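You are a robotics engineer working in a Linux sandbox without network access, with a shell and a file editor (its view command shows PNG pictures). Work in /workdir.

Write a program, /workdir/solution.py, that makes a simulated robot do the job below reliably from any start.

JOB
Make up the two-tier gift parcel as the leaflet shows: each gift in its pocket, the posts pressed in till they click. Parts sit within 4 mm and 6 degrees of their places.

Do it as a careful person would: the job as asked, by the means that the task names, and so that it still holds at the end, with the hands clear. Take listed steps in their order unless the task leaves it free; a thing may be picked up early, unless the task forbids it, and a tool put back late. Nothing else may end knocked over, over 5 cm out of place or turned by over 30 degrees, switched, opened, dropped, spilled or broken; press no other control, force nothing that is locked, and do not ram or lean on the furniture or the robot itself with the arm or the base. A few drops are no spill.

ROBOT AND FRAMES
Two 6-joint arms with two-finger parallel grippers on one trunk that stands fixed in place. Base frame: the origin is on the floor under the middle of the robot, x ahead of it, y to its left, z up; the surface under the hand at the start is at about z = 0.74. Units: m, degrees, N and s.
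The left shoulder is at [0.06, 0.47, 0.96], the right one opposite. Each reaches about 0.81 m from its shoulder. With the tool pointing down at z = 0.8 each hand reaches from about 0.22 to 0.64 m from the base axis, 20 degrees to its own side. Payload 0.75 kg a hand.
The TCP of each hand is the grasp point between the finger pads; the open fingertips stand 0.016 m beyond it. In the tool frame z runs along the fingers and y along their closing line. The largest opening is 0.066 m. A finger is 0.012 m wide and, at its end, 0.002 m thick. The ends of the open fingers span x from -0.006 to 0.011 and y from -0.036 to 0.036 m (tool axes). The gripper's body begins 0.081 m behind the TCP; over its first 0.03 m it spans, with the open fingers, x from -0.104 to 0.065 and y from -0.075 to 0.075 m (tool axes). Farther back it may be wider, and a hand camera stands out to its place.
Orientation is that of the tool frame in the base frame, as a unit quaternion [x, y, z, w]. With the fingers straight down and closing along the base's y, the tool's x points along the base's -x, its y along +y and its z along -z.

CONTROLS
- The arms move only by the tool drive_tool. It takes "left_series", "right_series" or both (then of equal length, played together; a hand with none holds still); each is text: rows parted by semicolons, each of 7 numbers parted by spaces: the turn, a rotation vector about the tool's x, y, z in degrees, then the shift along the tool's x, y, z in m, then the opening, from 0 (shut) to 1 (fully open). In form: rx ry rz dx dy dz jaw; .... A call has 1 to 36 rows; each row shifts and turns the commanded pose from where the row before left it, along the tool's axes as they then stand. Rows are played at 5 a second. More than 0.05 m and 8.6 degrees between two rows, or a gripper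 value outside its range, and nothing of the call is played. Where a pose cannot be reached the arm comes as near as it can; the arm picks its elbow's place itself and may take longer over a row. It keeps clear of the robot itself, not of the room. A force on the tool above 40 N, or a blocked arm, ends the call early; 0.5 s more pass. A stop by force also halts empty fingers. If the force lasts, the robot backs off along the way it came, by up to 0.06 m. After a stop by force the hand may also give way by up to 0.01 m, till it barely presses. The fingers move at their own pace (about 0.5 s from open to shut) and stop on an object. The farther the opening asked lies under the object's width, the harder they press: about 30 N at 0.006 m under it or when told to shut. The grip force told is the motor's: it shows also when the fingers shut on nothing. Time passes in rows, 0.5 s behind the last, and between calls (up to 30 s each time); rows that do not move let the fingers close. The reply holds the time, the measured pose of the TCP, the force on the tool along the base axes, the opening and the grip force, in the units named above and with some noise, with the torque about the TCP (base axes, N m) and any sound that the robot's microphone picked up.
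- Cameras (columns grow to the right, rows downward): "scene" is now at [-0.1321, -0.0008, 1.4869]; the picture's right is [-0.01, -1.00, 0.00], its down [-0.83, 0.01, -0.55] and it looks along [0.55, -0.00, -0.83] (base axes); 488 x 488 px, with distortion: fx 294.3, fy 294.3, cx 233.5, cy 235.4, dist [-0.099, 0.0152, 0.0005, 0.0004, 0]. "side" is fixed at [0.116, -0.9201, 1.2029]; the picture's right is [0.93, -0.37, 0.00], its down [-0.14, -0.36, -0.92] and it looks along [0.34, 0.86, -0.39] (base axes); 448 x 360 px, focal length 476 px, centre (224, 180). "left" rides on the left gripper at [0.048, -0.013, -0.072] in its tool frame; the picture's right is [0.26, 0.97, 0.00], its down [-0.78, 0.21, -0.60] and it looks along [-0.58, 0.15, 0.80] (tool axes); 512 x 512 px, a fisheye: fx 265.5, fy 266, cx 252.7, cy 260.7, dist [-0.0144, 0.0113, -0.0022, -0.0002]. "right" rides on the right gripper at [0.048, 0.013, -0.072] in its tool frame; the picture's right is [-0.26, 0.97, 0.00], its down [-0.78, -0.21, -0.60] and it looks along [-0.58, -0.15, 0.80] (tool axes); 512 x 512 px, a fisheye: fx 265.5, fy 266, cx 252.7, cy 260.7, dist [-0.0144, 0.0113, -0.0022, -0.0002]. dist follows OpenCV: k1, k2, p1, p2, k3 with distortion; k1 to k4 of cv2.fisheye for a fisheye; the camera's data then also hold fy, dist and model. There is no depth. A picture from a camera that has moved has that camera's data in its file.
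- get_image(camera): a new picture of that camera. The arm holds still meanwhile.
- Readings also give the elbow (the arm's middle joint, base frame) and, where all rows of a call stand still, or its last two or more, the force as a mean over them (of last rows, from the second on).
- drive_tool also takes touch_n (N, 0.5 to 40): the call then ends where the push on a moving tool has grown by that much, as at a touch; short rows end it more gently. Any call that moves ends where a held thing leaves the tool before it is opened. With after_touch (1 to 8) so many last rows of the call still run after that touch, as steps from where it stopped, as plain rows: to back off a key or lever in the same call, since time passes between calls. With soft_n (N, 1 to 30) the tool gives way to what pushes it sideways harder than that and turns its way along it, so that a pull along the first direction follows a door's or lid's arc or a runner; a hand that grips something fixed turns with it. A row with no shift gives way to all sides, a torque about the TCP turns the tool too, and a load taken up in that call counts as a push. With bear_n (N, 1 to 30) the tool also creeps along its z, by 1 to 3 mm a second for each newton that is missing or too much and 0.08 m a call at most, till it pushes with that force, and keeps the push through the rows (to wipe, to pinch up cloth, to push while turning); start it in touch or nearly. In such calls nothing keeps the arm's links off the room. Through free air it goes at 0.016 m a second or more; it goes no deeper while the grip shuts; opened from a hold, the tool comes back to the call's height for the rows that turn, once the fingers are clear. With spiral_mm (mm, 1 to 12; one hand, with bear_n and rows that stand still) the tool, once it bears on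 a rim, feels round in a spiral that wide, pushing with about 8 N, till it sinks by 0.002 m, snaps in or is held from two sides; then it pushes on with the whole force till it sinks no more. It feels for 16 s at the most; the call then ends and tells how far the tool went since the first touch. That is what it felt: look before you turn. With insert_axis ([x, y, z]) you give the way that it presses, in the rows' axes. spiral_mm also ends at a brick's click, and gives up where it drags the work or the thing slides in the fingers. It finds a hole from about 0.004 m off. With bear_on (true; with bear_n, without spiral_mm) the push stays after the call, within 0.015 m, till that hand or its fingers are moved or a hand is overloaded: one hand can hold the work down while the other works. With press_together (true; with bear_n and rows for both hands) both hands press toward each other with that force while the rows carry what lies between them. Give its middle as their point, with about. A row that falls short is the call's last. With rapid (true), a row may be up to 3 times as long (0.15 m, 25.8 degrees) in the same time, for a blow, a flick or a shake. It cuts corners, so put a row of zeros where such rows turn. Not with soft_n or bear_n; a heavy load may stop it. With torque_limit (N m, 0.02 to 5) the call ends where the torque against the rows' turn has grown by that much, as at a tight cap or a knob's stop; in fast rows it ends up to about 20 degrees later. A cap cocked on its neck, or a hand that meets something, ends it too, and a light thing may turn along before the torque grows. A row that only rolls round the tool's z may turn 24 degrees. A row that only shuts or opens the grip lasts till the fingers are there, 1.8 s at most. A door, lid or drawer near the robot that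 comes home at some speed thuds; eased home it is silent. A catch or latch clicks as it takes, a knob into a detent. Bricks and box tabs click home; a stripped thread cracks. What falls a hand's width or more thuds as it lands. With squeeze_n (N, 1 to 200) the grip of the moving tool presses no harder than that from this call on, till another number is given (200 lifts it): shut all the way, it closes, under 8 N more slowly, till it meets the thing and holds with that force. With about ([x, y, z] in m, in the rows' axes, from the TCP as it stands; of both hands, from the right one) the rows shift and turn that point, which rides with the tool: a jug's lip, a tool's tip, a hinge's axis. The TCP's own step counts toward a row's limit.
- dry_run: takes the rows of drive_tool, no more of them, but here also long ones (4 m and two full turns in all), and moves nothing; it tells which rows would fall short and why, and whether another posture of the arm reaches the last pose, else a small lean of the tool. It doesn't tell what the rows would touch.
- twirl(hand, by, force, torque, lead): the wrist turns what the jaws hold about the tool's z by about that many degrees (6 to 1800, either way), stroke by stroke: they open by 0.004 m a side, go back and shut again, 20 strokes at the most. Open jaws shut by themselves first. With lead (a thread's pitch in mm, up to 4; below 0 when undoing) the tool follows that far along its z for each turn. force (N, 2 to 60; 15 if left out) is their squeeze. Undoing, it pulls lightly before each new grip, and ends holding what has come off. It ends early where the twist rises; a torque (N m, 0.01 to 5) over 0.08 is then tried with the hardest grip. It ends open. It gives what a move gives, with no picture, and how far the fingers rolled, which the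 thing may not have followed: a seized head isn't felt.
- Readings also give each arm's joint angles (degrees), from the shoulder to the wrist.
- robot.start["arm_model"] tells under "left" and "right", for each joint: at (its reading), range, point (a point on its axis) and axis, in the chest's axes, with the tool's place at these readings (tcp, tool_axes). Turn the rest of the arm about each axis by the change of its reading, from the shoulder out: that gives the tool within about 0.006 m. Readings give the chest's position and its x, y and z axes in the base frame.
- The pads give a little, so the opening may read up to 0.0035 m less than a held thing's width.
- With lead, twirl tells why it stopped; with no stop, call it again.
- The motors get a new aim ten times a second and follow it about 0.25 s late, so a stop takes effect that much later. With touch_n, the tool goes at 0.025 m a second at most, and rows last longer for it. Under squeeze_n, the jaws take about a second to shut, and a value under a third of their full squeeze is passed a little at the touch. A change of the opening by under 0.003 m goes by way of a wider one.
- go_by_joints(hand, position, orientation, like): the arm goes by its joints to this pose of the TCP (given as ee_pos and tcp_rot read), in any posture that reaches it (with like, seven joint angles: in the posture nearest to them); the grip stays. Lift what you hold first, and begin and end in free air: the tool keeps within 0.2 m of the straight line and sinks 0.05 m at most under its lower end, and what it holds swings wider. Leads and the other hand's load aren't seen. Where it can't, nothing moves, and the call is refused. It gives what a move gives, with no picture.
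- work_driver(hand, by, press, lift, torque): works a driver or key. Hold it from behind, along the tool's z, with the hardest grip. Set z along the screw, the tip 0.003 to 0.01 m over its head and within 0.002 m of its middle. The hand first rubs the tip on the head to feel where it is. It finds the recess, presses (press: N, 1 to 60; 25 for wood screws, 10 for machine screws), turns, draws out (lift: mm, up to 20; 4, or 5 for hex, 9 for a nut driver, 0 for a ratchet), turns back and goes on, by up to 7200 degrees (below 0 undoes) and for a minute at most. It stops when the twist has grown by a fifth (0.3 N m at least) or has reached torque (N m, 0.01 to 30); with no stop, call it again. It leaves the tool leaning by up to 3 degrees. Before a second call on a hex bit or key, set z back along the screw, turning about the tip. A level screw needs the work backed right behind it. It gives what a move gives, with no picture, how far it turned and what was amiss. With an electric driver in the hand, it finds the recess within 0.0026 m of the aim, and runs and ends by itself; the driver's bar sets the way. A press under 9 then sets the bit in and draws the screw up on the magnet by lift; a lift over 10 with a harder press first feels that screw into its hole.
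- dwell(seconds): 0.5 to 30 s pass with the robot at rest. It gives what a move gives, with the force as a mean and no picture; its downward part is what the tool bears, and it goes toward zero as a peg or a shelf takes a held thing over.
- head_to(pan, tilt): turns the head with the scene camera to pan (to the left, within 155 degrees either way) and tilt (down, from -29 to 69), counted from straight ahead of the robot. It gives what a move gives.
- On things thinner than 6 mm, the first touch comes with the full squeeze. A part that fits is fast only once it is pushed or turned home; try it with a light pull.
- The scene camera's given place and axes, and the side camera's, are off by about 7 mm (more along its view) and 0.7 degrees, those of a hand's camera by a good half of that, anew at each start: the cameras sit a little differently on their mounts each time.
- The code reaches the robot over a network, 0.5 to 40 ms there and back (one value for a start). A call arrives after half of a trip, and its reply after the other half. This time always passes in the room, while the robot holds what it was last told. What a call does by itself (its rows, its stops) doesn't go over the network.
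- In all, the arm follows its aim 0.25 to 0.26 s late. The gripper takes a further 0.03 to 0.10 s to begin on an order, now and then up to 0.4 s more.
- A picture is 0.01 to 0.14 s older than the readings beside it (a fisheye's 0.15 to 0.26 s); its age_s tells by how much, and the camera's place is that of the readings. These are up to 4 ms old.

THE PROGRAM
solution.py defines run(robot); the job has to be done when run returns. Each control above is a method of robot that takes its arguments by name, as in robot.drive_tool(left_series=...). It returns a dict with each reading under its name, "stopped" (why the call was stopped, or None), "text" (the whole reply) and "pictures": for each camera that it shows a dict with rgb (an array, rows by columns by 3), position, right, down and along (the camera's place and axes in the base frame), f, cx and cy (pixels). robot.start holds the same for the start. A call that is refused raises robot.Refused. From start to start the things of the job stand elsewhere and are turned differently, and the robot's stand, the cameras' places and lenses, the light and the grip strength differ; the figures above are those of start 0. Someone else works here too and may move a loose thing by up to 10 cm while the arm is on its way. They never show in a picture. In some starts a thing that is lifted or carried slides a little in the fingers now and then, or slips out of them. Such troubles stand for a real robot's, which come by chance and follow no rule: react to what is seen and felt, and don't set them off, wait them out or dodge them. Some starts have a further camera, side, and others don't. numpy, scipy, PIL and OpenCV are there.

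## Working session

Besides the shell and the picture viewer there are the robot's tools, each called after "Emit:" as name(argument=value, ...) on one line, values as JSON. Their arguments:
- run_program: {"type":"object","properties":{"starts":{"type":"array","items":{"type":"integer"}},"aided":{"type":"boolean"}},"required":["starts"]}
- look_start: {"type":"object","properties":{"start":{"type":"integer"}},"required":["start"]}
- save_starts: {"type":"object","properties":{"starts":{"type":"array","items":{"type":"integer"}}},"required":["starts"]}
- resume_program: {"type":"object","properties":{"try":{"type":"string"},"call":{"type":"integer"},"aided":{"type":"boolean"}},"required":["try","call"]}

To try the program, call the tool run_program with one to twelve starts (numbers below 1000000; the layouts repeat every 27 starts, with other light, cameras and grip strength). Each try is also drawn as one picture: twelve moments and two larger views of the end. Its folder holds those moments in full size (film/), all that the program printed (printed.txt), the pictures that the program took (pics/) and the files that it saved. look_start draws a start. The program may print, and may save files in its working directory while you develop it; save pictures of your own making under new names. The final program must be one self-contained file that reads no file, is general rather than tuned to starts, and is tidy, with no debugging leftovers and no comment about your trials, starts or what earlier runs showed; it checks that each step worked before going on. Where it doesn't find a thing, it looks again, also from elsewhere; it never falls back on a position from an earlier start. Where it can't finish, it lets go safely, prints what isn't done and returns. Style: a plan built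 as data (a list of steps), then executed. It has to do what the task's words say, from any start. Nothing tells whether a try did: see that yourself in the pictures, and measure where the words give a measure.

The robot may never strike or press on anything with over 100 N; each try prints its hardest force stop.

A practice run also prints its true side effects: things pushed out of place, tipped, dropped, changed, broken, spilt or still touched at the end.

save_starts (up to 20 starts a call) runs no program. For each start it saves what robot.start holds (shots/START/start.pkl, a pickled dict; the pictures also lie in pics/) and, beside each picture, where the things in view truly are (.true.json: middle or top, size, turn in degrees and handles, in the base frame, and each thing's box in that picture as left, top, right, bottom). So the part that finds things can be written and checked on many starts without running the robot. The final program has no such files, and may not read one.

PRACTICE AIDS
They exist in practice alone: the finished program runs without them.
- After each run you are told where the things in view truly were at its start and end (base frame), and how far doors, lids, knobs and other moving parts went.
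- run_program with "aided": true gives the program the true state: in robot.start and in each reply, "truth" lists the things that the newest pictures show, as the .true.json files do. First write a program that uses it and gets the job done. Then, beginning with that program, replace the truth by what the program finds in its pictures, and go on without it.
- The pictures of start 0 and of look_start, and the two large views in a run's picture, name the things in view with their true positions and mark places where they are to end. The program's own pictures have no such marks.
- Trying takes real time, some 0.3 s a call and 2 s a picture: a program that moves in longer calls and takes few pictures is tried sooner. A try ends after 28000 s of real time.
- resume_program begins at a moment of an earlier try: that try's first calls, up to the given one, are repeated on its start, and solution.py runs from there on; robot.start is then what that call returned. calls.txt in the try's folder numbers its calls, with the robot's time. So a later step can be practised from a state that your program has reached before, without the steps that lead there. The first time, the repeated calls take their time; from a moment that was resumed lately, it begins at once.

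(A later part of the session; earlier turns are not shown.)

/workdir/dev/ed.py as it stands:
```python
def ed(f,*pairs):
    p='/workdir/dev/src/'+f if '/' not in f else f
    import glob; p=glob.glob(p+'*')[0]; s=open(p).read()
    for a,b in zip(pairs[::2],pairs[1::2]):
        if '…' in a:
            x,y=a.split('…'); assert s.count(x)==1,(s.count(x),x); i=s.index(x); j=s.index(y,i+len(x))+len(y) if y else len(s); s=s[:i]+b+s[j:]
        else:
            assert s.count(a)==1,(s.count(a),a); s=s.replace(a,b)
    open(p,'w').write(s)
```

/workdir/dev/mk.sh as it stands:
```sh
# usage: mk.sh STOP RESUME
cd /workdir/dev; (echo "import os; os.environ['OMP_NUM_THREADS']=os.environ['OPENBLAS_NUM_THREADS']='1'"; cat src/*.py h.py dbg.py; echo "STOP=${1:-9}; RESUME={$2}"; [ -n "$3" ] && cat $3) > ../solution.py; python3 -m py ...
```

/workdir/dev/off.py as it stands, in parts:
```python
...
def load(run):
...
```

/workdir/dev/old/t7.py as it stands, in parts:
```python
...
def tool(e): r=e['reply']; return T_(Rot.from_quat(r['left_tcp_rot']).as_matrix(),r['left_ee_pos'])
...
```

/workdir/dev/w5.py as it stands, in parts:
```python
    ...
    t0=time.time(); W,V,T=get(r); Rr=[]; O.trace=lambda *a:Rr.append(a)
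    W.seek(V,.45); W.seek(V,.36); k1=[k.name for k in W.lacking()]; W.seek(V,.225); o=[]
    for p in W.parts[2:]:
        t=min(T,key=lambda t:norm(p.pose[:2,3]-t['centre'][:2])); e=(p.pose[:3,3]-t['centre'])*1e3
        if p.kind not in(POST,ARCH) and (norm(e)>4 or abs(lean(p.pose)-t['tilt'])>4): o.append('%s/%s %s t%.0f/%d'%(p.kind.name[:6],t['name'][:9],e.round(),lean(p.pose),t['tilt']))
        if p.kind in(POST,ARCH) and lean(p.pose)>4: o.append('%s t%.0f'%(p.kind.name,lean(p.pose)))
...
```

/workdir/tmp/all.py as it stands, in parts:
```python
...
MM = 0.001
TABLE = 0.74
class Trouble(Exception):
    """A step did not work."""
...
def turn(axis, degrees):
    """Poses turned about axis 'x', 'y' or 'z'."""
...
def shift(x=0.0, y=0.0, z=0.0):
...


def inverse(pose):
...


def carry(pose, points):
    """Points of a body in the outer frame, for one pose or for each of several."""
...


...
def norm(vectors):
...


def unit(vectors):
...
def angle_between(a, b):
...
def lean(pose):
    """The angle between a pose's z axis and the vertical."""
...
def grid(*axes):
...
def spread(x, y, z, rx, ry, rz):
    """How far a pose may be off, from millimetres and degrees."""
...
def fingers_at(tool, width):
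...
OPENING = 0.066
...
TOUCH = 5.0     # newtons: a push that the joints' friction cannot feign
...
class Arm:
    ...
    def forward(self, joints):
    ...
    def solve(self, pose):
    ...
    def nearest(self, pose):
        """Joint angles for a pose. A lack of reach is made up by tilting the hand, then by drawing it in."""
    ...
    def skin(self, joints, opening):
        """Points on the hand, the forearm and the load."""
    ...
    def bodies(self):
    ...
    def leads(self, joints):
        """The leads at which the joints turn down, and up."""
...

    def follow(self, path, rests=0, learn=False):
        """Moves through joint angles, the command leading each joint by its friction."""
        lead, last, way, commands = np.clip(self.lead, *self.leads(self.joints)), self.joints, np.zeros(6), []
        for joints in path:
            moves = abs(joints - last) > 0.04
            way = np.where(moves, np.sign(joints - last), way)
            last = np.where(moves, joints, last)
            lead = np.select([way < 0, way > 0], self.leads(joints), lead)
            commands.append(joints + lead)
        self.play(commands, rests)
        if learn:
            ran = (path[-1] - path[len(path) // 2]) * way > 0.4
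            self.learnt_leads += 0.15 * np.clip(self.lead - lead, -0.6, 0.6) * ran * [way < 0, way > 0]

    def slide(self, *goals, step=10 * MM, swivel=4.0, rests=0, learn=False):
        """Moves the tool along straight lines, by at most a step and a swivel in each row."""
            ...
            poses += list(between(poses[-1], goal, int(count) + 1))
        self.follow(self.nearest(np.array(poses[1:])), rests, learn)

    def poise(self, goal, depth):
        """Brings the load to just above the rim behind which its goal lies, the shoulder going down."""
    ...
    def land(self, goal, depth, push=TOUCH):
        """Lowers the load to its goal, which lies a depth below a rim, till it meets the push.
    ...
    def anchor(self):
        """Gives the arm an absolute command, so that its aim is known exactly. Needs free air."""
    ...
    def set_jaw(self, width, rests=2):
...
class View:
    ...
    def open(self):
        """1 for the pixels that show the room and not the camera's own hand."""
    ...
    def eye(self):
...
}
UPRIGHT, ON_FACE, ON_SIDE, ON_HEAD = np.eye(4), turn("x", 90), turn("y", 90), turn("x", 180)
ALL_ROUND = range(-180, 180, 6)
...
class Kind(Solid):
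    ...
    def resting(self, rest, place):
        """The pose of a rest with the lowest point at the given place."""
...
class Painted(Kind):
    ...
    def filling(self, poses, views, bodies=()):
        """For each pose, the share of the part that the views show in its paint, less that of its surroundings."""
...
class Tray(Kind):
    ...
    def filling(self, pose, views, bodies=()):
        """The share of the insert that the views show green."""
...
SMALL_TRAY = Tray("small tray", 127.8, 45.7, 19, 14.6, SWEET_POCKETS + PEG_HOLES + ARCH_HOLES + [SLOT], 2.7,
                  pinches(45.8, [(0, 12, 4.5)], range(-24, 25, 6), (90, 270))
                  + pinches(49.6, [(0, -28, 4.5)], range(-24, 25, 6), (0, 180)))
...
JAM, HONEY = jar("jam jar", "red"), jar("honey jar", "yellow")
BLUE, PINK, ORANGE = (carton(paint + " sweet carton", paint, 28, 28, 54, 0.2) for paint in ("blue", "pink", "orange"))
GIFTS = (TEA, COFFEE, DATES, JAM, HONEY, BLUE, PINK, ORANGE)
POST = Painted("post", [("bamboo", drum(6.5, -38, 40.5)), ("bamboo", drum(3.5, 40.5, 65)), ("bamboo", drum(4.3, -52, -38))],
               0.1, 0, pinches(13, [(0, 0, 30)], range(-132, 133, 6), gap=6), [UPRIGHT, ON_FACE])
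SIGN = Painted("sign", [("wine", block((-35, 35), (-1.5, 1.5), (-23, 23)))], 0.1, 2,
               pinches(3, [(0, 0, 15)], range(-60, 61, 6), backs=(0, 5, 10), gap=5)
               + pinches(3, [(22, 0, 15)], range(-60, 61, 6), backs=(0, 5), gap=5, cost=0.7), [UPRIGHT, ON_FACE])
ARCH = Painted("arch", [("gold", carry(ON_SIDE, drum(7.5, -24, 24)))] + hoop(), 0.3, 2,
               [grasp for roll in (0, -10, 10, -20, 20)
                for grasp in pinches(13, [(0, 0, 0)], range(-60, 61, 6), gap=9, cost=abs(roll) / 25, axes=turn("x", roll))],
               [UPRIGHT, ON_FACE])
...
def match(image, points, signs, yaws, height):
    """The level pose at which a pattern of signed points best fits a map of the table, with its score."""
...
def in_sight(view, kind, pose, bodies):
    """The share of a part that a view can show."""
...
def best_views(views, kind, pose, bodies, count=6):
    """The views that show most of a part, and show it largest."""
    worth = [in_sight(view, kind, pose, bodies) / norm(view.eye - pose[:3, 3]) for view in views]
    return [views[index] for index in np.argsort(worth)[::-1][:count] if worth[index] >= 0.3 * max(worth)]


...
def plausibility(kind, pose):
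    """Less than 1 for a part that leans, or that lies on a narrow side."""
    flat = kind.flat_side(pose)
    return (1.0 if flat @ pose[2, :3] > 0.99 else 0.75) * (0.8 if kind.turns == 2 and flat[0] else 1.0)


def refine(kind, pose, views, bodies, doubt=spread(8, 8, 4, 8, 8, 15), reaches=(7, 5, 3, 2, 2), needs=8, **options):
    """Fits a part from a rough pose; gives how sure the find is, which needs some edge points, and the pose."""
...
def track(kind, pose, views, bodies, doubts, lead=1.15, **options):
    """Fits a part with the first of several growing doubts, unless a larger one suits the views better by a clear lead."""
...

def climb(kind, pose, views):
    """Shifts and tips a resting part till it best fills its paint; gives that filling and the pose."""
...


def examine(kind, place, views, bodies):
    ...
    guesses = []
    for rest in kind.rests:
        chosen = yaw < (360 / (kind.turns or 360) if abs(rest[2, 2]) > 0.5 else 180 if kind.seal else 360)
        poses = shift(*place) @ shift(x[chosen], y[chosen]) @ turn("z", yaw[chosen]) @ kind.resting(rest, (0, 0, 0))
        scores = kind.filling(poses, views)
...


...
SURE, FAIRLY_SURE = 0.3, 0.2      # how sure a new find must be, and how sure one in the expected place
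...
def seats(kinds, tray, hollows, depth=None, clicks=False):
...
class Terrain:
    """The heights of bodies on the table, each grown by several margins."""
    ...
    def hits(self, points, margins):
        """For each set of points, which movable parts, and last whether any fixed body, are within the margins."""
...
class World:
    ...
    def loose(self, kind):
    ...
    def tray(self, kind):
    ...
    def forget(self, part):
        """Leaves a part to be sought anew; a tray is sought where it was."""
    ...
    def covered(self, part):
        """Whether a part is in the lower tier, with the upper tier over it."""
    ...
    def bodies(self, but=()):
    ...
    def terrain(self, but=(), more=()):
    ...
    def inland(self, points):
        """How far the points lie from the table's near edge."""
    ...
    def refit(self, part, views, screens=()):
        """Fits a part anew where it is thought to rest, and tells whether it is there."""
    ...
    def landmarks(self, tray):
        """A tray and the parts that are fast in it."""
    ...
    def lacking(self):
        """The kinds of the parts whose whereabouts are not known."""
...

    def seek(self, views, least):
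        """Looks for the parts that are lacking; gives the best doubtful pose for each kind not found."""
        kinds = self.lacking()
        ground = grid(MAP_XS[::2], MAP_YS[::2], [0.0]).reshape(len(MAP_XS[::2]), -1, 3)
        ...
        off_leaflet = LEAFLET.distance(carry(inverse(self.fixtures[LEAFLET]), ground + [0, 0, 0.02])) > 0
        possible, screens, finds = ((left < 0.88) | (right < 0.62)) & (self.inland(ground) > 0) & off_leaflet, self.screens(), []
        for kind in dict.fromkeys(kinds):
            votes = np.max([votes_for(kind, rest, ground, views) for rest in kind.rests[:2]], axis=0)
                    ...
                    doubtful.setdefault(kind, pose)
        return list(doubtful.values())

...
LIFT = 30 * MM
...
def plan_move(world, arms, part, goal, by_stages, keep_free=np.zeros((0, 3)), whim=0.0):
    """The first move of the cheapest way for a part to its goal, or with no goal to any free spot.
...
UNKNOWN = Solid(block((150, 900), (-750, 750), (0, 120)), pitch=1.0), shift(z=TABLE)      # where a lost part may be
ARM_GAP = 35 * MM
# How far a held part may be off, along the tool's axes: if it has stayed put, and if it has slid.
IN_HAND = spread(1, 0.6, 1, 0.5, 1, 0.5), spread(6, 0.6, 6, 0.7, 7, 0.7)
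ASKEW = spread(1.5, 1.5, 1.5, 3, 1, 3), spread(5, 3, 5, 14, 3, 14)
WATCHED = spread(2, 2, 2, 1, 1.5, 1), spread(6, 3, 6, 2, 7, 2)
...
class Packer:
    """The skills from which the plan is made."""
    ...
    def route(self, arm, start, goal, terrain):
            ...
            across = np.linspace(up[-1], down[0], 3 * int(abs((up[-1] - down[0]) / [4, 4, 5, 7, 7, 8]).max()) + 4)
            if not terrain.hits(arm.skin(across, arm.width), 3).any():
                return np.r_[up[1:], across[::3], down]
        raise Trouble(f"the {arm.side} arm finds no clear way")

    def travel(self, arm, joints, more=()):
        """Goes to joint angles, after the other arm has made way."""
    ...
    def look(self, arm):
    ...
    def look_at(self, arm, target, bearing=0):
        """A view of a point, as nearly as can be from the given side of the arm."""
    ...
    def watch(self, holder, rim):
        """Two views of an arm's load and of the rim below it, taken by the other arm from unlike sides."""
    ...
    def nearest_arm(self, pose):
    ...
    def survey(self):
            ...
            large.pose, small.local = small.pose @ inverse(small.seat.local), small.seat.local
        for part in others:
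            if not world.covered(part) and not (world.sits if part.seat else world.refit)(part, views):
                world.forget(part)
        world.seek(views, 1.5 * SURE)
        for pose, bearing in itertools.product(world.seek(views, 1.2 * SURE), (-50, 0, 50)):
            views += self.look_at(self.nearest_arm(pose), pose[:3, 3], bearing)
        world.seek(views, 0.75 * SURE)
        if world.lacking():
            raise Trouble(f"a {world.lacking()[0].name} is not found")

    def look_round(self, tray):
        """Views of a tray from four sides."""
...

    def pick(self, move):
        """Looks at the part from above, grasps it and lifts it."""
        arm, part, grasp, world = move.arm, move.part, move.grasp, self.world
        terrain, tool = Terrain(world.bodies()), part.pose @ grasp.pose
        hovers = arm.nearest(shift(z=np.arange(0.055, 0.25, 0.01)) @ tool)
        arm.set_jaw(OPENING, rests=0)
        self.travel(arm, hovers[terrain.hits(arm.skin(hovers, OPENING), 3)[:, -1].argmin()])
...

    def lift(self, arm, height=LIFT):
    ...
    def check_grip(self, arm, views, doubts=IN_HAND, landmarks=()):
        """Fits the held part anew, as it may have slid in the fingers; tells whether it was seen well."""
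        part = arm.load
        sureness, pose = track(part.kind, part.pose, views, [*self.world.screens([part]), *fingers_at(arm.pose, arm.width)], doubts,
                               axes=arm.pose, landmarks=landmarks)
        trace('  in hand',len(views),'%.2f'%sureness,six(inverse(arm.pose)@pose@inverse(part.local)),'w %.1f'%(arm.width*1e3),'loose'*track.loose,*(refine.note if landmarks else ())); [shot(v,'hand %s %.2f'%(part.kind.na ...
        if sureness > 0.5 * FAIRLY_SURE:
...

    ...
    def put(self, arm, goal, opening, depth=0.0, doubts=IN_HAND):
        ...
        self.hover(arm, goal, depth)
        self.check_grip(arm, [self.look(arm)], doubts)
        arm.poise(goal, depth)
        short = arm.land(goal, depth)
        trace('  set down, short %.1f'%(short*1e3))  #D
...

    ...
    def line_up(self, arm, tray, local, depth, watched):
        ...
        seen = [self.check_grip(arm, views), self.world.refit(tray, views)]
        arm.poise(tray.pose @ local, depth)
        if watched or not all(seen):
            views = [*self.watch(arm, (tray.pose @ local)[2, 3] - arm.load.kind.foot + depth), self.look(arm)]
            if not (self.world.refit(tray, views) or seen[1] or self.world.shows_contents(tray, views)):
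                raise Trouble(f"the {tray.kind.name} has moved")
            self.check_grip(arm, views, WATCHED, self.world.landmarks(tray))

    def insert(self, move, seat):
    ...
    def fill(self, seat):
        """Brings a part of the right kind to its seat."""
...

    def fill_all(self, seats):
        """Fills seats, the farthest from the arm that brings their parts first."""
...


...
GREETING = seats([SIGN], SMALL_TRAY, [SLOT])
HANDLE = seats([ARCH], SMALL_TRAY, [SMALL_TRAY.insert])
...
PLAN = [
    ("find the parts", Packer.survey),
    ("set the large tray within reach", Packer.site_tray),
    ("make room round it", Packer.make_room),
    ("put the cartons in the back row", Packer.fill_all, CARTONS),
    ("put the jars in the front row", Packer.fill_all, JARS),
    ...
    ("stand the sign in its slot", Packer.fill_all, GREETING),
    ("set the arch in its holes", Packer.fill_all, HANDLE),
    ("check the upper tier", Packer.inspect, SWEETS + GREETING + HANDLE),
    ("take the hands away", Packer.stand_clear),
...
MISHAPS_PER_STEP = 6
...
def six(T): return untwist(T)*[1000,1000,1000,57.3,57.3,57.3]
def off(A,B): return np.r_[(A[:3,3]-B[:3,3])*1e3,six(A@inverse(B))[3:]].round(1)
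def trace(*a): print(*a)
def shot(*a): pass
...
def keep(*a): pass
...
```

View /workdir/tmp/m.png

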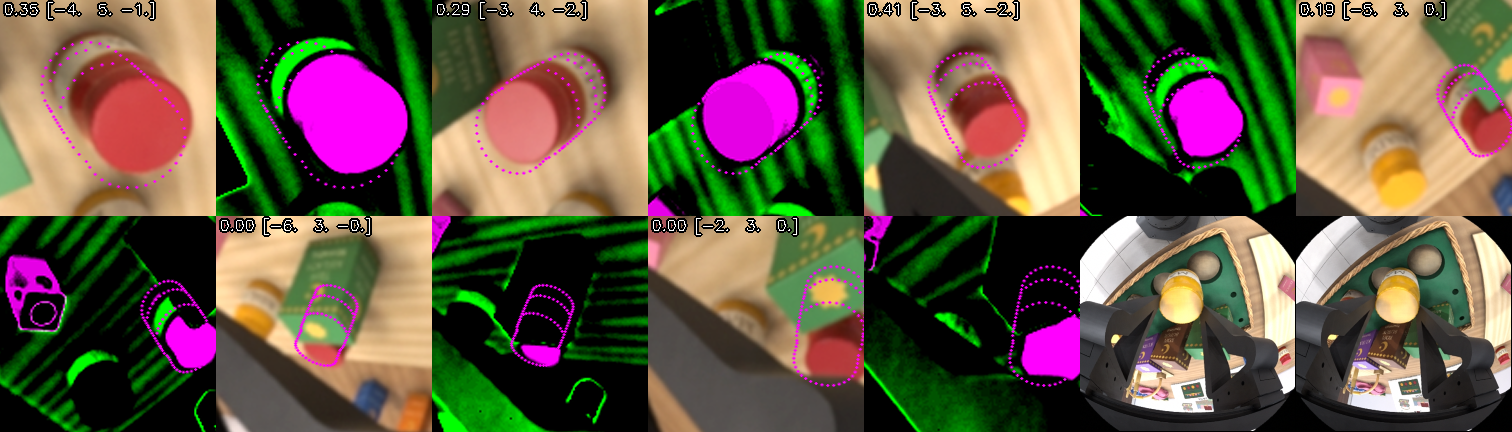

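```bash
cd /workdir; cat > dev/st.py <<'E'
import sys,glob,re,collections,numpy as np
D=collections.defaultdict(list)
for r in sys.argv[2:]:
 for f in glob.glob('/workdir/runs/%s*/out.txt'%r):
  for l in open(f):
    m=re.match(r'\s+(%s) (\w+).*? (\d) (\d\.\d\d) \['%sys.argv[1],l)
    if m: D[m[2],min(int(m[3]),2)].append((float(m[4]),f.split('start')[1].split('/')[0]))
for k,v in sorted(D.items()): v.sort(); print(*k,'n',len(v),'med',v[len(v)//2][0],*['%.2f/%s'%x for x in v[:4]])
E
python3 dev/st.py sits 039; grep -h "at grasp" runs/039_*/out.txt | python3 -c "
import sys,re,numpy as np
A=np.array([[float(x) for x in re.search(r'\[(.*)\]',l)[1].split()] for l in sys.stdin]); print(A.mean(0).round(1),A.std(0).round(1))"; grep -A1 -E "at grasp" runs/039_start114/out.txt | grep -A1 -E " [34]\.[0-9] +-" | cut -c1-70 | head -6
```

```text
arch 1 n 7 med 0.56 0.44/110 0.46/111 0.51/117 0.56/114
arch 2 n 9 med 0.52 0.30/110 0.42/110 0.44/113 0.51/114
blue 1 n 16 med 0.77 0.38/109 0.38/113 0.46/117 0.53/113
blue 2 n 15 med 0.66 0.38/111 0.60/109 0.60/114 0.62/109
coffee 1 n 9 med 0.57 0.33/112 0.49/114 0.50/116 0.51/111
coffee 2 n 13 med 0.73 0.11/116 0.26/116 0.53/114 0.65/116
date 1 n 8 med 0.84 0.77/109 0.80/113 0.83/112 0.83/117
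date 2 n 16 med 0.79 0.39/116 0.42/116 0.46/116 0.47/116
honey 1 n 15 med 0.52 0.29/112 0.32/109 0.35/113 0.38/114
honey 2 n 26 med 0.56 0.21/114 0.33/114 0.35/114 0.43/112
jam 1 n 16 med 0.36 0.25/114 0.29/114 0.30/113 0.31/112
jam 2 n 25 med 0.52 0.35/114 0.42/112 0.43/116 0.45/109
orange 1 n 8 med 0.78 0.30/110 0.62/109 0.69/114 0.73/117
orange 2 n 7 med 0.67 0.33/114 0.39/111 0.66/112 0.67/117
pink 1 n 16 med 0.8 0.68/110 0.69/112 0.76/113 0.77/110
pink 2 n 16 med 0.75 0.31/110 0.49/110 0.59/110 0.67/109
post 1 n 35 med 0.53 0.39/112 0.39/114 0.39/117 0.41/111
post 2 n 32 med 0.63 0.32/114 0.41/114 0.43/109 0.46/113
sign 1 n 5 med 0.62 0.38/117 0.42/111 0.62/113 0.68/112
sign 2 n 7 med 0.64 0.60/113 0.63/109 0.64/110 0.64/117
small 1 n 7 med 0.81 0.72/113 0.75/111 0.80/114 0.81/109
tea 1 n 9 med 0.8 0.62/114 0.74/117 0.75/109 0.75/110
tea 2 n 11 med 0.57 0.46/109 0.46/114 0.55/110 0.55/114
[-0.1  0.1 -0.5  0.  -0.  -0. ] [0.9 1.1 1.3 0.2 0.2 0.2]
  at grasp [-2.3  3.5 -3.6  0.5  0.7  0.3] F 3.4
  closed 12.4 of 13.0 [-1.7  2.1 -3.9  0.4  0.6  0.3]
--
  at grasp [-2.   4.1 -2.7  0.4  0.6  0.1] F 3.2
  closed 12.5 of 13.0 [-1.4  3.1 -3.4  0.2  0.2  0. ]
--
```

```bash
cd /workdir/dev; grep -h "sits sign [2-9]" ../runs/039*/out.txt | cut -c1-70; cat > e1.py <<'E'
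from ed import ed
ed('g_','''in_sight(view, kind, pose, bodies) / norm(view.eye - pose[:3, 3]) for view in views]''',
'''in_sight(view, kind, pose, bodies) ** 2 / max(norm(view.eye - pose[:3, 3]), 0.2) for view in views]''',
'''def climb(kind, pose, views):…    return scores.max(), pose
''','''def climb(kind, pose, views, tip):
    """Shifts a resting part, and tips it in steps of some degrees, till it best fills its paint; gives the filling and the pose."""
    ground = carry(pose, kind.corners)[:, 2].min()
    for scale in (1, 1, 0.7, 0.5, 0.3) if tip else (0.8, 0.4):
        x, y, rx, ry, rz = (scale * np.r_[np.zeros((1, 5)), np.random.randn(90, 5)] * [4 * MM, 4 * MM, tip, tip, 8]).T
        poses = shift(*pose[:3, 3]) @ shift(x, y) @ turn("x", rx) @ turn("y", ry) @ turn("z", rz) @ shift(*-pose[:3, 3]) @ pose
        poses[:, 2, 3] += ground - carry(poses, kind.corners)[..., 2].min(1)
        scores = kind.filling(poses, views)
        pose = poses[scores.argmax()]
    return scores.max(), pose
''',
'''    for rest in kind.rests:
        chosen…for score, pose in guesses if score > floor]
''','''    for rest in kind.rests + [LEANING] * (kind in GIFTS):
        chosen = yaw < (360 / (kind.turns or 360) if abs(rest[2, 2]) > 0.9 else 180 if kind.seal and rest is not LEANING else 360)
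        poses = shift(*place) @ shift(x[chosen], y[chosen]) @ turn("z", yaw[chosen]) @ kind.resting(rest, (0, 0, 0))
        scores = kind.filling(poses, views)
        guesses += [(*climb(kind, poses[scores.argmax()], views, tip), tip) for tip in (0, 7)
                    if scores.max() > 0.15 and (tip or rest is not LEANING)]
    floor = max([0.3] + [score - 0.15 for score, _, _ in guesses])
    finds = [refine(kind, pose, views, bodies, spread(8, 8, 4, tip + 1, tip + 1, 15)) for score, pose, tip in guesses if score > floor]
''',
'(1.0 if flat @ pose[2, :3] > 0.99 else 0.75)','(1.0 if flat @ pose[2, :3] > 0.997 else 0.8)',
'''def climb(''','''def find_in_hand(kind, pose, tool, views, bodies):
    """Seeks a held part that has slid or swung far between the fingers; gives how sure the find is, and the pose."""
    x, z, swing = grid(np.arange(-24, 25, 6) * MM, np.arange(-18, 31, 6) * MM, range(-80, 81, 10)).T
    poses = tool @ turn("y", swing) @ shift(x, 0, z) @ inverse(tool) @ pose
    return refine(kind, poses[kind.filling(poses, views).argmax()], views, bodies, spread(5, 1, 5, 2, 8, 2), needs=40, axes=tool)


def climb(''')
ed('f_','''UPRIGHT, ON_FACE, ON_SIDE, ON_HEAD = np.eye(4), turn("x", 90), turn("y", 90), turn("x", 180)''',
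'''UPRIGHT, LEANING, ON_FACE, ON_SIDE, ON_HEAD = np.eye(4), turn("x", 45), turn("x", 90), turn("y", 90), turn("x", 180)''')
ed('h_','''    def sits(self, part, views):…        return sureness > 0.2 * FAIRLY_SURE and not (astray and sureness > SURE)
''','''    def fit_in_seat(self, part, views):
        """How surely the views show a seated part, and at which pose; one that is out of sight is taken to sit."""
        kind, screens = part.kind, self.screens([part])
        views = [view for view in views if in_sight(view, kind, part.pose, screens) > 0.3]
        if not views:
            return SURE, part.pose
        sureness, pose = track(kind, part.pose, best_views(views, kind, part.pose, screens, 4), screens,
                               (spread(1.5, 1.5, 1, 1, 1, 2), spread(8, 8, 10, 8, 8, 8)), lead=1.7)
        trace('  sits',part.kind.name,len(views),'%.2f'%sureness,off(pose,part.pose),'loose'*track.loose); shot(views[0],'sits %s %.2f'%(part.kind.name,sureness),(part.kind,pose),(part.kind,part.pose))  #D
        return sureness, pose

    def sits(self, part, views):
        """Whether a part is in its seat, unless the views clearly show otherwise."""
        kind, (sureness, pose) = part.kind, self.fit_in_seat(part, views)
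        astray = (norm(carry(pose, kind.middle) - carry(part.pose, kind.middle)) > 5.5 * MM
                  or (angle_between(pose, part.pose) if kind.turns else lean(pose)) > 8)
        return sureness > 0.7 * FAIRLY_SURE and not astray

    def leaning(self, part, views):
        """By how many degrees a flat part leans in its seat."""
        pivot, angles, screens = part.pose @ shift(z=part.seat.depth / 2 - part.kind.foot), (0, -5, 5), self.screens([part])
        finds = [refine(part.kind, pivot @ turn("x", angle) @ inverse(pivot) @ part.pose, views, screens, spread(1.5, 1.5, 1, 2, 0.5, 0.5),
                        axes=part.pose, landmarks=self.landmarks(part.host)) for angle in angles]
        trace('  leaning',part.kind.name,*['%.2f %.1f'%(s,six(inverse(part.pose)@p)[3]) for s,p in finds])  #D
        return lean(inverse(part.pose) @ max(finds, key=first)[1])

    def confirm(self, part, views):
        """Checks on a known part, which may have left its seat or its place altogether."""
        if self.covered(part) or (part.seat and self.sits(part, views)):
            return
        if part.seat:
            part.local, part.host, part.seat = self.fit_in_seat(part, views)[1], None, None
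        if not self.refit(part, views):
            self.forget(part)
''',
'''    def seek(self, views, least):
        """Looks for the parts that are lacking; gives the best doubtful pose for each kind not found."""
''','''    def seek(self, views, least, doubtful=()):
        """Looks for the parts that are lacking, also at doubtful finds; gives the best doubtful find of each kind."""
''',
'''        possible, screens, finds = ((left < 0.88) | (right < 0.62)) & (self.inland(ground) > 0) & off_leaflet, self.screens(), []
''','''        possible, screens = ((left < 0.88) | (right < 0.62)) & (self.inland(ground) > 0) & off_leaflet, self.screens()
        finds = [(*refine(kind, pose, best_views(views, kind, pose, screens), screens), kind) for kind, pose in doubtful]
        finds = [(sureness * plausibility(kind, pose), pose, kind) for sureness, pose, kind in finds]
''',
'return list(doubtful.values())','return list(doubtful.items())')
ed('d_','''    def follow(self, path, rests=0, learn=False):
        """Moves through joint angles, the command leading each joint by its friction."""
''','''    def follow(self, path, rests=0, learn=False, trim=0.0):
        """Moves through joint angles, the command leading each joint by its friction; tells by how much they fall short."""
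''',
'''np.clip(self.lead, *self.leads(self.joints)), self.joints''','''np.clip(self.lead, *self.leads(self.joints) + trim), self.joints''',
'''self.leads(joints), lead)''','''self.leads(joints) + trim, lead)''',
'''* ran * [way < 0, way > 0]
''','''* ran * [way < 0, way > 0]
        return path[-1] - self.joints
''',
'''swivel=4.0, rests=0, learn=False):''','''swivel=4.0, **options):''',
'''        self.follow(self.nearest(np.array(poses[1:])), rests, learn)''','''        return self.follow(self.nearest(np.array(poses[1:])), **options)''')
ed('j_','''        for part in others:
            if not world.covered…        world.seek(views, 0.75 * SURE)
''','''        for part in others:
            world.confirm(part, views)
        doubtful = world.seek(views, 1.2 * SURE, world.seek(views, 1.5 * SURE))
        for (_, pose), bearing in itertools.product(doubtful, (-50, 0, 50)):
            views += self.look_at(self.nearest_arm(pose), pose[:3, 3], bearing)
        if doubtful: keep('survey',views)  #D
        world.seek(views, 0.75 * SURE, doubtful)
''',
'''            if not terrain.hits(arm.skin(across, arm.width), 3).any():
''','''            sunk = carry(shift(z=-SLIP) @ arm.forward(across) @ arm.load.local, arm.load.kind.shell) if arm.load else np.zeros((1, 0, 3))
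            if not (terrain.hits(arm.skin(across, arm.width), 3).any() or terrain.hits(sunk, 3).any()):
''',
'''ARM_GAP = 35 * MM
''','''ARM_GAP = 35 * MM
SLIP = 22 * MM      # a load is carried so much higher, as it may slide in the fingers
''',
'''    def pick(self, move):''','''    def pinch(self, arm, tool, opening):
        """Lowers the open hand to a pose and shuts it."""
        upward = unit(np.cross(np.cross(tool[:3, 1], [0, 0, 1]), tool[:3, 1]))
        arm.set_jaw(opening, rests=int(opening < OPENING))
        short = arm.slide(shift(*LIFT * upward) @ tool, shift(*10 * MM * upward) @ tool, step=7 * MM, rests=1, learn=True)
        arm.slide(tool, step=5 * MM, rests=1, trim=np.clip(0.9 * short, -1, 1))
        trace('  at grasp',off(arm.pose,tool),short,'F',arm.push)  #D
        if norm((arm.pose - tool)[:3, 3]) > 9 * MM:
            raise Trouble(f"the {arm.side} hand does not get down to its part")
        arm.set_jaw(0)

    def pick(self, move):''',
'''        above = shift(*(LIFT…        arm.set_jaw(0)
        trace('  closed''','''        self.pinch(arm, tool, grasp.opening)
        trace('  closed''',
'''        part = arm.load
        sureness, pose = track(part.kind, part.pose, views, [*self.world.screens([part]), *fingers_at(arm.pose, arm.width)], doubts,
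                               axes=arm.pose, landmarks=landmarks)
''','''        part, screens = arm.load, [*self.world.screens([arm.load]), *fingers_at(arm.pose, arm.width)]
        sureness, pose = track(part.kind, part.pose, views, screens, doubts, axes=arm.pose, landmarks=landmarks)
        if sureness < FAIRLY_SURE and len(views) > 1 and isinstance(part.kind, Painted):
            found = find_in_hand(part.kind, part.pose, arm.pose, views, screens)
            trace('  sought in hand %.2f'%found[0])  #D
            if found[0] > SURE:
                sureness, pose = track(part.kind, found[1], views, screens, doubts, axes=arm.pose, landmarks=landmarks)
''',
'''        self.check_grip(arm, [self.look(arm)], doubts)
        arm.poise(goal, depth)
''','''        if not self.check_grip(arm, [self.look(arm)], doubts):
            self.check_grip(arm, [*self.watch(arm, TABLE), self.look(arm)], doubts)
        arm.poise(goal, depth)
''',
'''        arm.poise(tray.pose @ local, depth)
        if watched or not all(seen):
''','''        arm.poise(tray.pose @ local, depth + SLIP * (not seen[0]))
        if watched or not all(seen):
''',
'''            self.check_grip(arm, views, WATCHED, self.world.landmarks(tray))
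''','''            if not self.check_grip(arm, views, WATCHED, self.world.landmarks(tray)) and not seen[0]:
                raise Trouble(f"the {arm.load.kind.name} is not seen well in the hand")
''',
'''    def fill_all(self, seats):''','''    def straighten(self, seats):
        """Pinches flat parts that lean in their seats, till they stay upright."""
        for part in [part for part in self.world.parts if part.seat in seats]:
            for _ in range(5):
                move = plan_move(self.world, self.arms, part, part.pose, False, whim=0.2)
                if not move or self.world.leaning(part, self.look_round(part.host)) < 3:
                    break
                self.hover_over(move.arm, part.pose @ move.grasp.pose)
                self.pinch(move.arm, part.pose @ move.grasp.pose, move.grasp.opening + 10 * MM)
                move.arm.set_jaw(move.grasp.opening + 10 * MM)
                self.lift(move.arm, 2 * LIFT)

    def fill_all(self, seats):''',
'''        terrain, tool = Terrain(world.bodies()), part.pose @ grasp.pose
        hovers…        arm.anchor()
''','''        tool = part.pose @ grasp.pose
        self.hover_over(arm, tool)
''',
'''    def pinch(self''','''    def hover_over(self, arm, tool):
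        """Takes the open hand to the lowest clear place above a pose."""
        hovers = arm.nearest(shift(z=np.arange(0.055, 0.25, 0.01)) @ tool)
        arm.set_jaw(OPENING, rests=0)
        self.travel(arm, hovers[Terrain(self.world.bodies()).hits(arm.skin(hovers, OPENING), 3)[:, -1].argmin()])
        arm.anchor()

    def pinch(self''',
'''    ("set the arch in its holes", Packer.fill_all, HANDLE),
''','''    ("straighten the sign", Packer.straighten, GREETING),
    ("set the arch in its holes", Packer.fill_all, HANDLE),
    ("straighten the arch", Packer.straighten, HANDLE),
''')
E
python3 e1.py; python3 - <<'E'
s=open('w5.py').read()
s=s.replace("W.seek(V,.45); W.seek(V,.36); k1=[k.name for k in W.lacking()]; W.seek(V,.225); o=[]","d=W.seek(V,.36,W.seek(V,.45)); k1=[k.name for k in W.lacking()]; W.seek(V,.225,d); o=[]\n    near=lambda p:min(T,key=lambda t:norm(p.pose[:2,3]-t['centre'][:2])); m=np.median([p.pose[:3,3]-near(p)['centre'] for p in W.parts if p.kind in GIFTS],axis=0)")
s=s.replace("e=(p.pose[:3,3]-t['centre'])*1e3","e=(p.pose[:3,3]-t['centre']-m)*1e3").replace("not in(POST,ARCH) and","not in(POST,ARCH,SIGN) and")
open('w5.py','w').write(s)
E
(python3 w5.py h0 > ../tmp/a.txt 2>&1 ) & python3 w5.py h1 > ../tmp/b.txt 2>&1 ; wait; cat ../tmp/a.txt ../tmp/b.txt
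```

```text
  sits sign 4 0.63 [-2.6  0.7 -0.6 -0.1 -1.  -0.1] 
  sits sign 4 0.64 [-0.3  0.5  0.3 -0.1  0.2  0.4] 
  sits sign 3 0.67 [-0.8 -0.6 -1.4  0.1 -0.6  0. ] 
  sits sign 4 0.73 [0.5 0.5 0.2 0.1 0.  0.1] 
  sits sign 4 0.60 [1.2 1.1 0.1 0.2 0.1 0.3] 
  sits sign 4 0.69 [ 0.9  0.7 -0.2 -0.1  0.2  0. ] 
  sits sign 4 0.64 [-2.3  0.2  0.1  0.  -0.9 -0.1] 
Still running in the background as job /tmp/bash_jobs.1000/b741685335d5 (pid 7666).
```

```bash
cd /workdir/dev; cat ../tmp/a.txt ../tmp/b.txt | sed 's/ sweet carton//g; s/ carton//g; s/ cof [0-9.]*$//' | cut -c1-230; cat > e1.py <<'E'
from ed import ed
ed('j_','''WATCHED, self.world.landmarks(tray)) and not seen[0]:
                raise Trouble(f"the {arm.load.kind.name} is not seen well in the hand")
''','''WATCHED, self.world.landmarks(tray)) and not seen[0] and not self.whim:
                raise Trouble(f"the {arm.load.kind.name} is not seen well in the hand")
        if not seen[0]:
            arm.poise(tray.pose @ local, depth)
''')
E
python3 e1.py; cat > x6.py <<'E'
def exp(p):
    W=p.world
    for seats_ in GREETING,HANDLE:
        p.fill_all(seats_); part=[q for q in W.parts if q.seat in seats_][0]
        for i in range(7):
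            print('MEASURED %.1f'%W.leaning(part,p.look_round(part.host)),[(t['tilt'],t['centre']) for t in p.link.robot.get_image(camera='scene')['truth'] if part.kind.name in t['name'] or 'small rattan' in t['name']])
            move=plan_move(W,p.arms,part,part.pose,False); dy=[0,2,0,-2,0,0,0][i]*MM*(1 if part.kind is SIGN else 3); T=part.pose@shift(y=dy)@move.grasp.pose
            print('PINCH dy',dy)
            p.hover_over(move.arm,T); p.pinch(move.arm,T,move.grasp.opening+10*MM); move.arm.set_jaw(move.grasp.opening+10*MM); p.lift(move.arm,2*LIFT)
PLAN[1:]=[('exp',exp)]; MISHAPS_PER_STEP=1
E
sh mk.sh 99 "" x6.py
```

```text
c27 56s miss [] [] [] low jam 0.43 rej
c39 66s miss ['blue'] [] [] low jam 0.37 rej jam 0.07 coff0.05
c46 52s miss [] [] [] low jam 0.42 rej
c52 61s miss ['coffee'] [] [] low coff0.42 rej jam 0.05
029_start10 51s miss [] [] [] low jam 0.43 rej
034_start7 62s miss [] [] [] low rej
035_start67 56s miss [] [] [] low rej coff0.07
036_start90 45s miss [] [] [] low rej
036_start93 51s miss [] [] [] low rej arch0.15 arch0.08 arch0.06
039_start110 58s miss [] [] ['blue s/sweet car [ 3. -0. -1.] t92/50'] low hone0.42 blue0.38 rej
039_start112 58s miss [] [] [] low rej blue0.14 arch0.12 arch0.09
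039_start114 53s miss [] [] [] low rej jam 0.04
039_start117 48s miss [] [] [] low rej
c29 54s miss [] [] [] low jam 0.44 rej
c40 58s miss [] [] [] low rej jam 0.05 coff0.03
c50 91s miss ['coffee', 'jam jar'] [] [] low arch0.40 hone0.39 coff0.35 jam 0.31 rej coff0.12 jam 0.06 arch0.03
c53 49s miss [] [] [] low hone0.38 rej
034_start14 51s miss [] [] [] low rej
035_start54 50s miss [] [] [] low rej
036_start83 69s miss ['honey jar'] [] ['blue s/sweet car [-1. -2.  0.] t126/50'] low blue0.43 arch0.42 hone0.42 rej arch0.06 arch0.05 arch0.04
036_start92 41s miss [] [] [] low rej
039_start109 71s miss ['coffee', 'pink'] [] [] low jam 0.40 coff0.36 pink0.35 rej coff0.06 coff0.06 pink0.05
039_start111 47s miss [] [] [] low rej
039_start113 65s miss ['jam jar'] [] [] low jam 0.36 rej arch0.06 arch0.06 arch0.06
039_start116 51s miss [] [] [] low rej
```

Emit:
run_program(starts=[10,111], aided=true)

```text
start 10: the program ran to its end; ended at 757 s after 304 calls; force stops 0; side effects: none; picture: runs/040_start10/film.png
truly, at the start (base frame, m): large rattan tray middle [0.436, 0.006, 0.756], turned -91.0 degrees; tea carton middle [0.722, 0.337, 0.778], turned -40.0 degrees; coffee carton middle [0.407, 0.509, 0.778], turned -114.0 degrees; date carton middle [0.559, 0.491, 0.778], turned -125.0 degrees; small jam jar middle [0.304, 0.432, 0.776], turned -113.0 degrees; small honey jar middle [0.576, 0.183, 0.776], turned -64.0 degrees; small jam jar middle [0.408, 0.304, 0.776], turned -85.0 degrees; small honey jar middle [0.398, 0.227, 0.776], turned -7.0 degrees; small rattan tray middle [0.337, -0.3, 0.764], turned -90.0 degrees; sweet carton middle [0.422, 0.386, 0.775], turned -88.0 degrees; sweet carton middle [0.589, -0.063, 0.767],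 turned -87.0 degrees; sweet carton middle [0.638, 0.256, 0.767], turned 137.0 degrees; sweet carton middle [0.475, 0.207, 0.775], turned 74.0 degrees; sweet carton middle [0.493, 0.322, 0.775], turned 125.0 degrees; greeting sign middle [0.457, -0.395, 0.771], turned -90.0 degrees; rattan arch middle [0.552, -0.3, 0.8], turned -90.0 degrees
truly, at the end (base frame, m): large rattan tray middle [0.436, 0.006, 0.756], turned -91.0 degrees; tea carton middle [0.722, 0.337, 0.778], turned -40.0 degrees; coffee carton middle [0.407, 0.509, 0.778], turned -114.0 degrees; date carton middle [0.559, 0.491, 0.778], turned -125.0 degrees; small jam jar middle [0.304, 0.432, 0.776], turned -113.0 degrees; small honey jar middle [0.576, 0.183, 0.776], turned -64.0 degrees; small jam jar middle [0.408, 0.304, 0.776], turned -85.0 degrees; small honey jar middle [0.398, 0.227, 0.776], turned -7.0 degrees; small rattan tray middle [0.334, -0.3, 0.764], turned -90.0 degrees; sweet carton middle [0.422, 0.386, 0.775], turned -88.0 degrees; sweet carton middle [0.589, -0.063, 0.767], turned -87.0 degrees; sweet carton middle [0.638, 0.256, 0.767], turned 137.0 degrees; sweet carton middle [0.475, 0.207, 0.775], turned 74.0 degrees; sweet carton middle [0.493, 0.322, 0.775], turned 125.0 degrees; greeting sign middle [0.305, -0.3, 0.777], turned -90.0 degrees; rattan arch middle [0.342, -0.301, 0.805], turned -90.0 degrees

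start 111: the program ran to its end; ended at 850 s after 342 calls; force stops 1, the hardest at 51 N; side effects: none; picture: runs/040_start111/film.png
truly, at the start (base frame, m): large rattan tray middle [0.479, 0.063, 0.756], turned 83.0 degrees; tea carton middle [0.585, 0.467, 0.786], turned 31.0 degrees; coffee carton middle [0.631, 0.381, 0.786], turned -102.0 degrees; date carton middle [0.603, 0.303, 0.786], turned 40.0 degrees; small jam jar middle [0.477, 0.378, 0.776], turned 121.0 degrees; small honey jar middle [0.509, 0.253, 0.776], turned 170.0 degrees; small jam jar middle [0.414, 0.56, 0.768], turned 89.0 degrees; small honey jar middle [0.626, 0.182, 0.768], turned -6.0 degrees; small rattan tray middle [0.367, -0.306, 0.764], turned 103.0 degrees; sweet carton middle [0.33, 0.581, 0.767], turned -168.0 degrees; sweet carton middle [0.299, 0.503, 0.767], turned 80.0 degrees; sweet carton middle [0.702, 0.485, 0.767], turned -143.0 degrees; sweet carton middle [0.33, 0.057, 0.767], turned 94.0 degrees; sweet carton middle [0.631, 0.053, 0.767], turned -54.0 degrees; greeting sign middle [0.502, -0.343, 0.771], turned -90.0 degrees; rattan arch middle [0.597, -0.248, 0.8], turned -90.0 degrees
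truly, at the end (base frame, m): large rattan tray middle [0.479, 0.063, 0.756], turned 83.0 degrees; tea carton middle [0.585, 0.467, 0.786], turned 31.0 degrees; coffee carton middle [0.631, 0.381, 0.786], turned -102.0 degrees; date carton middle [0.603, 0.303, 0.786], turned 40.0 degrees; small jam jar middle [0.477, 0.378, 0.776], turned 121.0 degrees; small honey jar middle [0.509, 0.253, 0.776], turned 170.0 degrees; small jam jar middle [0.414, 0.56, 0.768], turned 89.0 degrees; small honey jar middle [0.626, 0.182, 0.768], turned -6.0 degrees; small rattan tray middle [0.363, -0.307, 0.764], turned 103.0 degrees; sweet carton middle [0.33, 0.581, 0.767], turned -168.0 degrees; sweet carton middle [0.299, 0.503, 0.767], turned 80.0 degrees; sweet carton middle [0.702, 0.485, 0.767], turned -143.0 degrees; sweet carton middle [0.33, 0.057, 0.767], turned 94.0 degrees; sweet carton middle [0.631, 0.053, 0.767], turned -54.0 degrees; greeting sign middle [0.392, -0.3, 0.777], turned -77.0 degrees; rattan arch middle [0.355, -0.309, 0.805], turned -77.0 degrees
```

```bash
cd /workdir; grep -h -E "MEAS|PINCH|leaning|Trace|Error|Could|LANDED|at grasp" runs/040*/out.txt | cut -c1-130
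```

```text
  at grasp [ 0.5  0.4  0.6  0.1 -0.3  0.2] [ 0.1  0.  -0.  -0.2  0.1  0.1] F 2.4
  LANDED sign short 1.5 [-1.   0.   1.5 -0.5  0.2 -0.1]
  leaning sign 0.50 0.1 0.58 -2.4 0.46 2.2
MEASURED 2.4 [(0, [0.336, -0.3, 0.764]), (0, [0.306, -0.3, 0.777])]
PINCH dy 0.0
  at grasp [ 1.1 -0.4  0.3 -0.2 -0.2  0.5] [ 0.1 -0.  -0.  -0.1 -0.  -0.4] F 2.6
  leaning sign 0.56 -2.3 0.59 -4.0 0.52 0.4
MEASURED 4.0 [(0, [0.336, -0.3, 0.764]), (4, [0.305, -0.3, 0.777])]
PINCH dy 0.002
  at grasp [-0.4 -1.   0.1  0.1  0.1  0.1] [-0.2 -0.1  0.1 -0.   0.3 -0.5] F 3.3
  leaning sign 0.50 0.0 0.51 -2.3 0.49 1.9
MEASURED 2.3 [(0, [0.334, -0.3, 0.764]), (0, [0.304, -0.3, 0.777])]
PINCH dy 0.0
  at grasp [ 0.2  0.1 -1.1  0.1  0.1  0.3] [-0.1  0.1 -0.1  0.   0.  -0.4] F 2.4
  leaning sign 0.55 -0.2 0.60 -3.1 0.52 1.5
MEASURED 3.1 [(0, [0.335, -0.3, 0.764]), (0, [0.305, -0.3, 0.777])]
PINCH dy -0.002
  at grasp [-0.4  0.9 -0.3  0.2 -0.   0.1] [-0.1 -0.2  0.2  0.2 -0.1 -0.2] F 2.0
  leaning sign 0.53 0.1 0.60 -2.6 0.49 2.3
MEASURED 2.6 [(0, [0.336, -0.3, 0.764]), (0, [0.306, -0.3, 0.777])]
PINCH dy 0.0
  at grasp [ 0.5 -0.1  0.2 -0.  -0.3  0.5] [ 0.   0.   0.  -0.2 -0.1 -0.1] F 2.7
  leaning sign 0.55 -2.8 0.62 -4.7 0.52 0.2
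MEASURED 4.7 [(0, [0.336, -0.3, 0.764]), (4, [0.305, -0.3, 0.777])]
PINCH dy 0.0
  at grasp [-0.9 -1.3 -0.3 -0.2  0.6  0.5] [-0.2 -0.1  0.  -0.   0.4 -0.5] F 3.3
  leaning sign 0.55 -2.1 0.59 -3.9 0.52 0.6
MEASURED 3.9 [(0, [0.336, -0.3, 0.764]), (3, [0.305, -0.3, 0.777])]
PINCH dy 0.0
  at grasp [ 0.4 -0.5 -0.6  0.2 -0.2  0.3] [-0.1 -0.   0.1  0.  -0.2 -0.6] F 2.1
  at grasp [ 0.1  0.4  1.4  0.3 -0.3  0.2] [-0.2 -0.2 -0.  -0.  -0.1 -0.4] F 2.8
  LANDED arch short 2.5 [-0.5  0.   2.5 -0.4  1.  -0. ]
Could not exp: the arch does not sit in its place.
  at grasp [-0.2  0.4 -0.6  0.1 -0.3  0.1] [-0.1 -0.1  0.   0.1 -0.  -0.4] F 2.1
  LANDED sign short 0.9 [-2.6 -0.9  0.9 -0.2  0.5  0. ]
  leaning sign 0.65 0.1 0.61 -2.4 0.64 2.7
MEASURED 0.1 [(0, [0.363, -0.307, 0.764]), (0, [0.393, -0.301, 0.777])]
PINCH dy 0.0
  at grasp [-0.5 -0.3  0.2 -0.2 -0.1 -0.3] [ 0.  -0.1  0.  -0.4  0.3  0.5] F 3.1
  leaning sign 0.73 0.1 0.71 -2.6 0.74 2.3
MEASURED 2.3 [(0, [0.363, -0.307, 0.764]), (0, [0.392, -0.301, 0.777])]
PINCH dy 0.002
  at grasp [ 0.2 -0.3  0.2  0.1 -0.  -0. ] [ 0.1 -0.1  0.1 -0.1  0.1  0.2] F 2.8
  leaning sign 0.80 2.2 0.72 -0.7 0.81 4.5
MEASURED 4.5 [(0, [0.362, -0.307, 0.764]), (5, [0.392, -0.3, 0.777])]
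PINCH dy 0.0
  at grasp [-0.3 -0.5 -0.9 -0.2  0.1 -0.1] [ 0.2  0.1 -0.2 -0.   0.3  0.6] F 3.4
  leaning sign 0.77 0.2 0.72 -1.7 0.78 2.4
MEASURED 2.4 [(0, [0.363, -0.307, 0.764]), (0, [0.392, -0.3, 0.777])]
PINCH dy -0.002
  at grasp [ 0.4 -0.6 -0.9  0.1 -0.1 -0. ] [-0.   0.1  0.1 -0.1 -0.1  0.2] F 5.2
  leaning sign 0.70 1.6 0.68 -1.1 0.72 4.0
MEASURED 4.0 [(0, [0.367, -0.306, 0.764]), (3, [0.397, -0.299, 0.777])]
PINCH dy 0.0
  at grasp [-0.9 -0.6 -0.  -0.1  0.3  0.5] [ 0.2  0.   0.  -0.   0.2 -0.1] F 2.9
  leaning sign 0.70 -2.7 0.70 -4.6 0.63 1.6
MEASURED 4.6 [(0, [0.363, -0.307, 0.764]), (4, [0.391, -0.301, 0.777])]
PINCH dy 0.0
  at grasp [-0.6  0.3 -0.3 -0.3  0.1 -0.3] [ 0.2  0.  -0.1 -0.2  0.2  0.2] F 3.0
  leaning sign 0.76 -0.2 0.68 -2.3 0.74 2.4
MEASURED 0.2 [(0, [0.363, -0.307, 0.764]), (0, [0.392, -0.301, 0.777])]
PINCH dy 0.0
  at grasp [-0.  -1.1 -0.   0.1  0.1 -0.3] [-0.1 -0.1  0.1 -0.1  0.1  0.2] F 2.9
  at grasp [ 0.8 -0.2  1.3 -0.2 -0.   0.1] [ 0.   0.1 -0.5 -0.1  0.1 -0.2] F 2.5
  LANDED arch short 1.5 [ 1.3  0.4  1.4 -0.2  0.6  0.1]
  leaning arch 0.65 2.2 0.29 -2.4 0.67 3.0
MEASURED 3.0 [(0, [0.363, -0.307, 0.764]), (3, [0.365, -0.307, 0.806])]
PINCH dy 0.0
  at grasp [ 0.2  1.  -0.6  0.1  0.2  0. ] [-0.   0.   0.2  0.2 -0.3 -0.2] F 2.7
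  leaning arch 0.68 -2.7 0.67 -3.3 0.20 6.7
MEASURED 2.7 [(0, [0.363, -0.307, 0.764]), (3, [0.36, -0.308, 0.806])]
PINCH dy 0.006
  at grasp [-0.   0.6 -1.1  0.3 -0.  -0.7] [-0.   0.3 -0.   0.1 -0.2  0.3] F 3.6
  leaning arch 0.09 0.7 0.69 -10.2 0.05 6.4
MEASURED 10.2 [(0, [0.363, -0.307, 0.764]), (11, [0.355, -0.309, 0.805])]
PINCH dy 0.0
Could not exp: stopped in row 3 (right hand): the force on the tool passed its limit at 51 N (the readings are from after the stop
```

```bash
cd /workdir/dev; cat > e1.py <<'E'
from ed import ed
ed('j_','''    def straighten(self, seats):…    def fill_all(self, seats):''','''    def fill_all(self, seats):''',
'''    ("straighten the sign", Packer.straighten, GREETING),
''','','''    ("straighten the arch", Packer.straighten, HANDLE),
''','',
'short = arm.land(goal, seat.depth)','short = arm.land(goal, seat.depth, wedge=seat.wedge)',
'HANDLE = seats([ARCH], SMALL_TRAY, [SMALL_TRAY.insert])','HANDLE = seats([ARCH], SMALL_TRAY, [SMALL_TRAY.insert], wedge=0.8)')
ed('h_','''    clicks: bool = False
''','''    clicks: bool = False
    wedge: float = 0.0      # the turn at each step down that sets its legs against the walls, so that it cannot lean
''','depth=None, clicks=False):','depth=None, **options):','depth, clicks)','depth, **options)')
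ed('d_','push=TOUCH):','push=TOUCH, wedge=0.0):',
'''            change = np.linalg.solve(weighted @''','''            if wedge and height < -3 * MM:
                wanted[5] = np.radians(wedge) * (error[5] < np.radians(4 * wedge))
            change = np.linalg.solve(weighted @''')
E
python3 e1.py; cat > x6.py <<'E'
def exp(p):
    W=p.world; seat=HANDLE[0]; part=W.loose(ARCH)[0]; W.sits=lambda *a:True
    for i in range(10):
        seat.wedge=[.6,1.2][i%2]; p.whim=1.0; p.fill(seat); p.whim=0
        V=[p.look(p.arms[1])]; W.fit_in_seat(part,V); V=[v for s in(-45,45) for v in p.look_at(p.arms[1],part.host.pose[:3,3],s)]; W.refit(part.host,V); s,T=W.fit_in_seat(part,V)
        print('MEASURED',seat.wedge,'%.1f'%lean(T),[(t['tilt'],t['yaw']) for t in p.link.robot.get_image(camera='scene')['truth'] if part.kind.name in t['name'] or 'small rattan' in t['name']])
        part.local,part.host,part.seat=T,None,None
    del W.sits
PLAN[1:]=[('exp',exp)]; MISHAPS_PER_STEP=.1
E
sh mk.sh 99 "" x6.py
```

```text
(no output)
```

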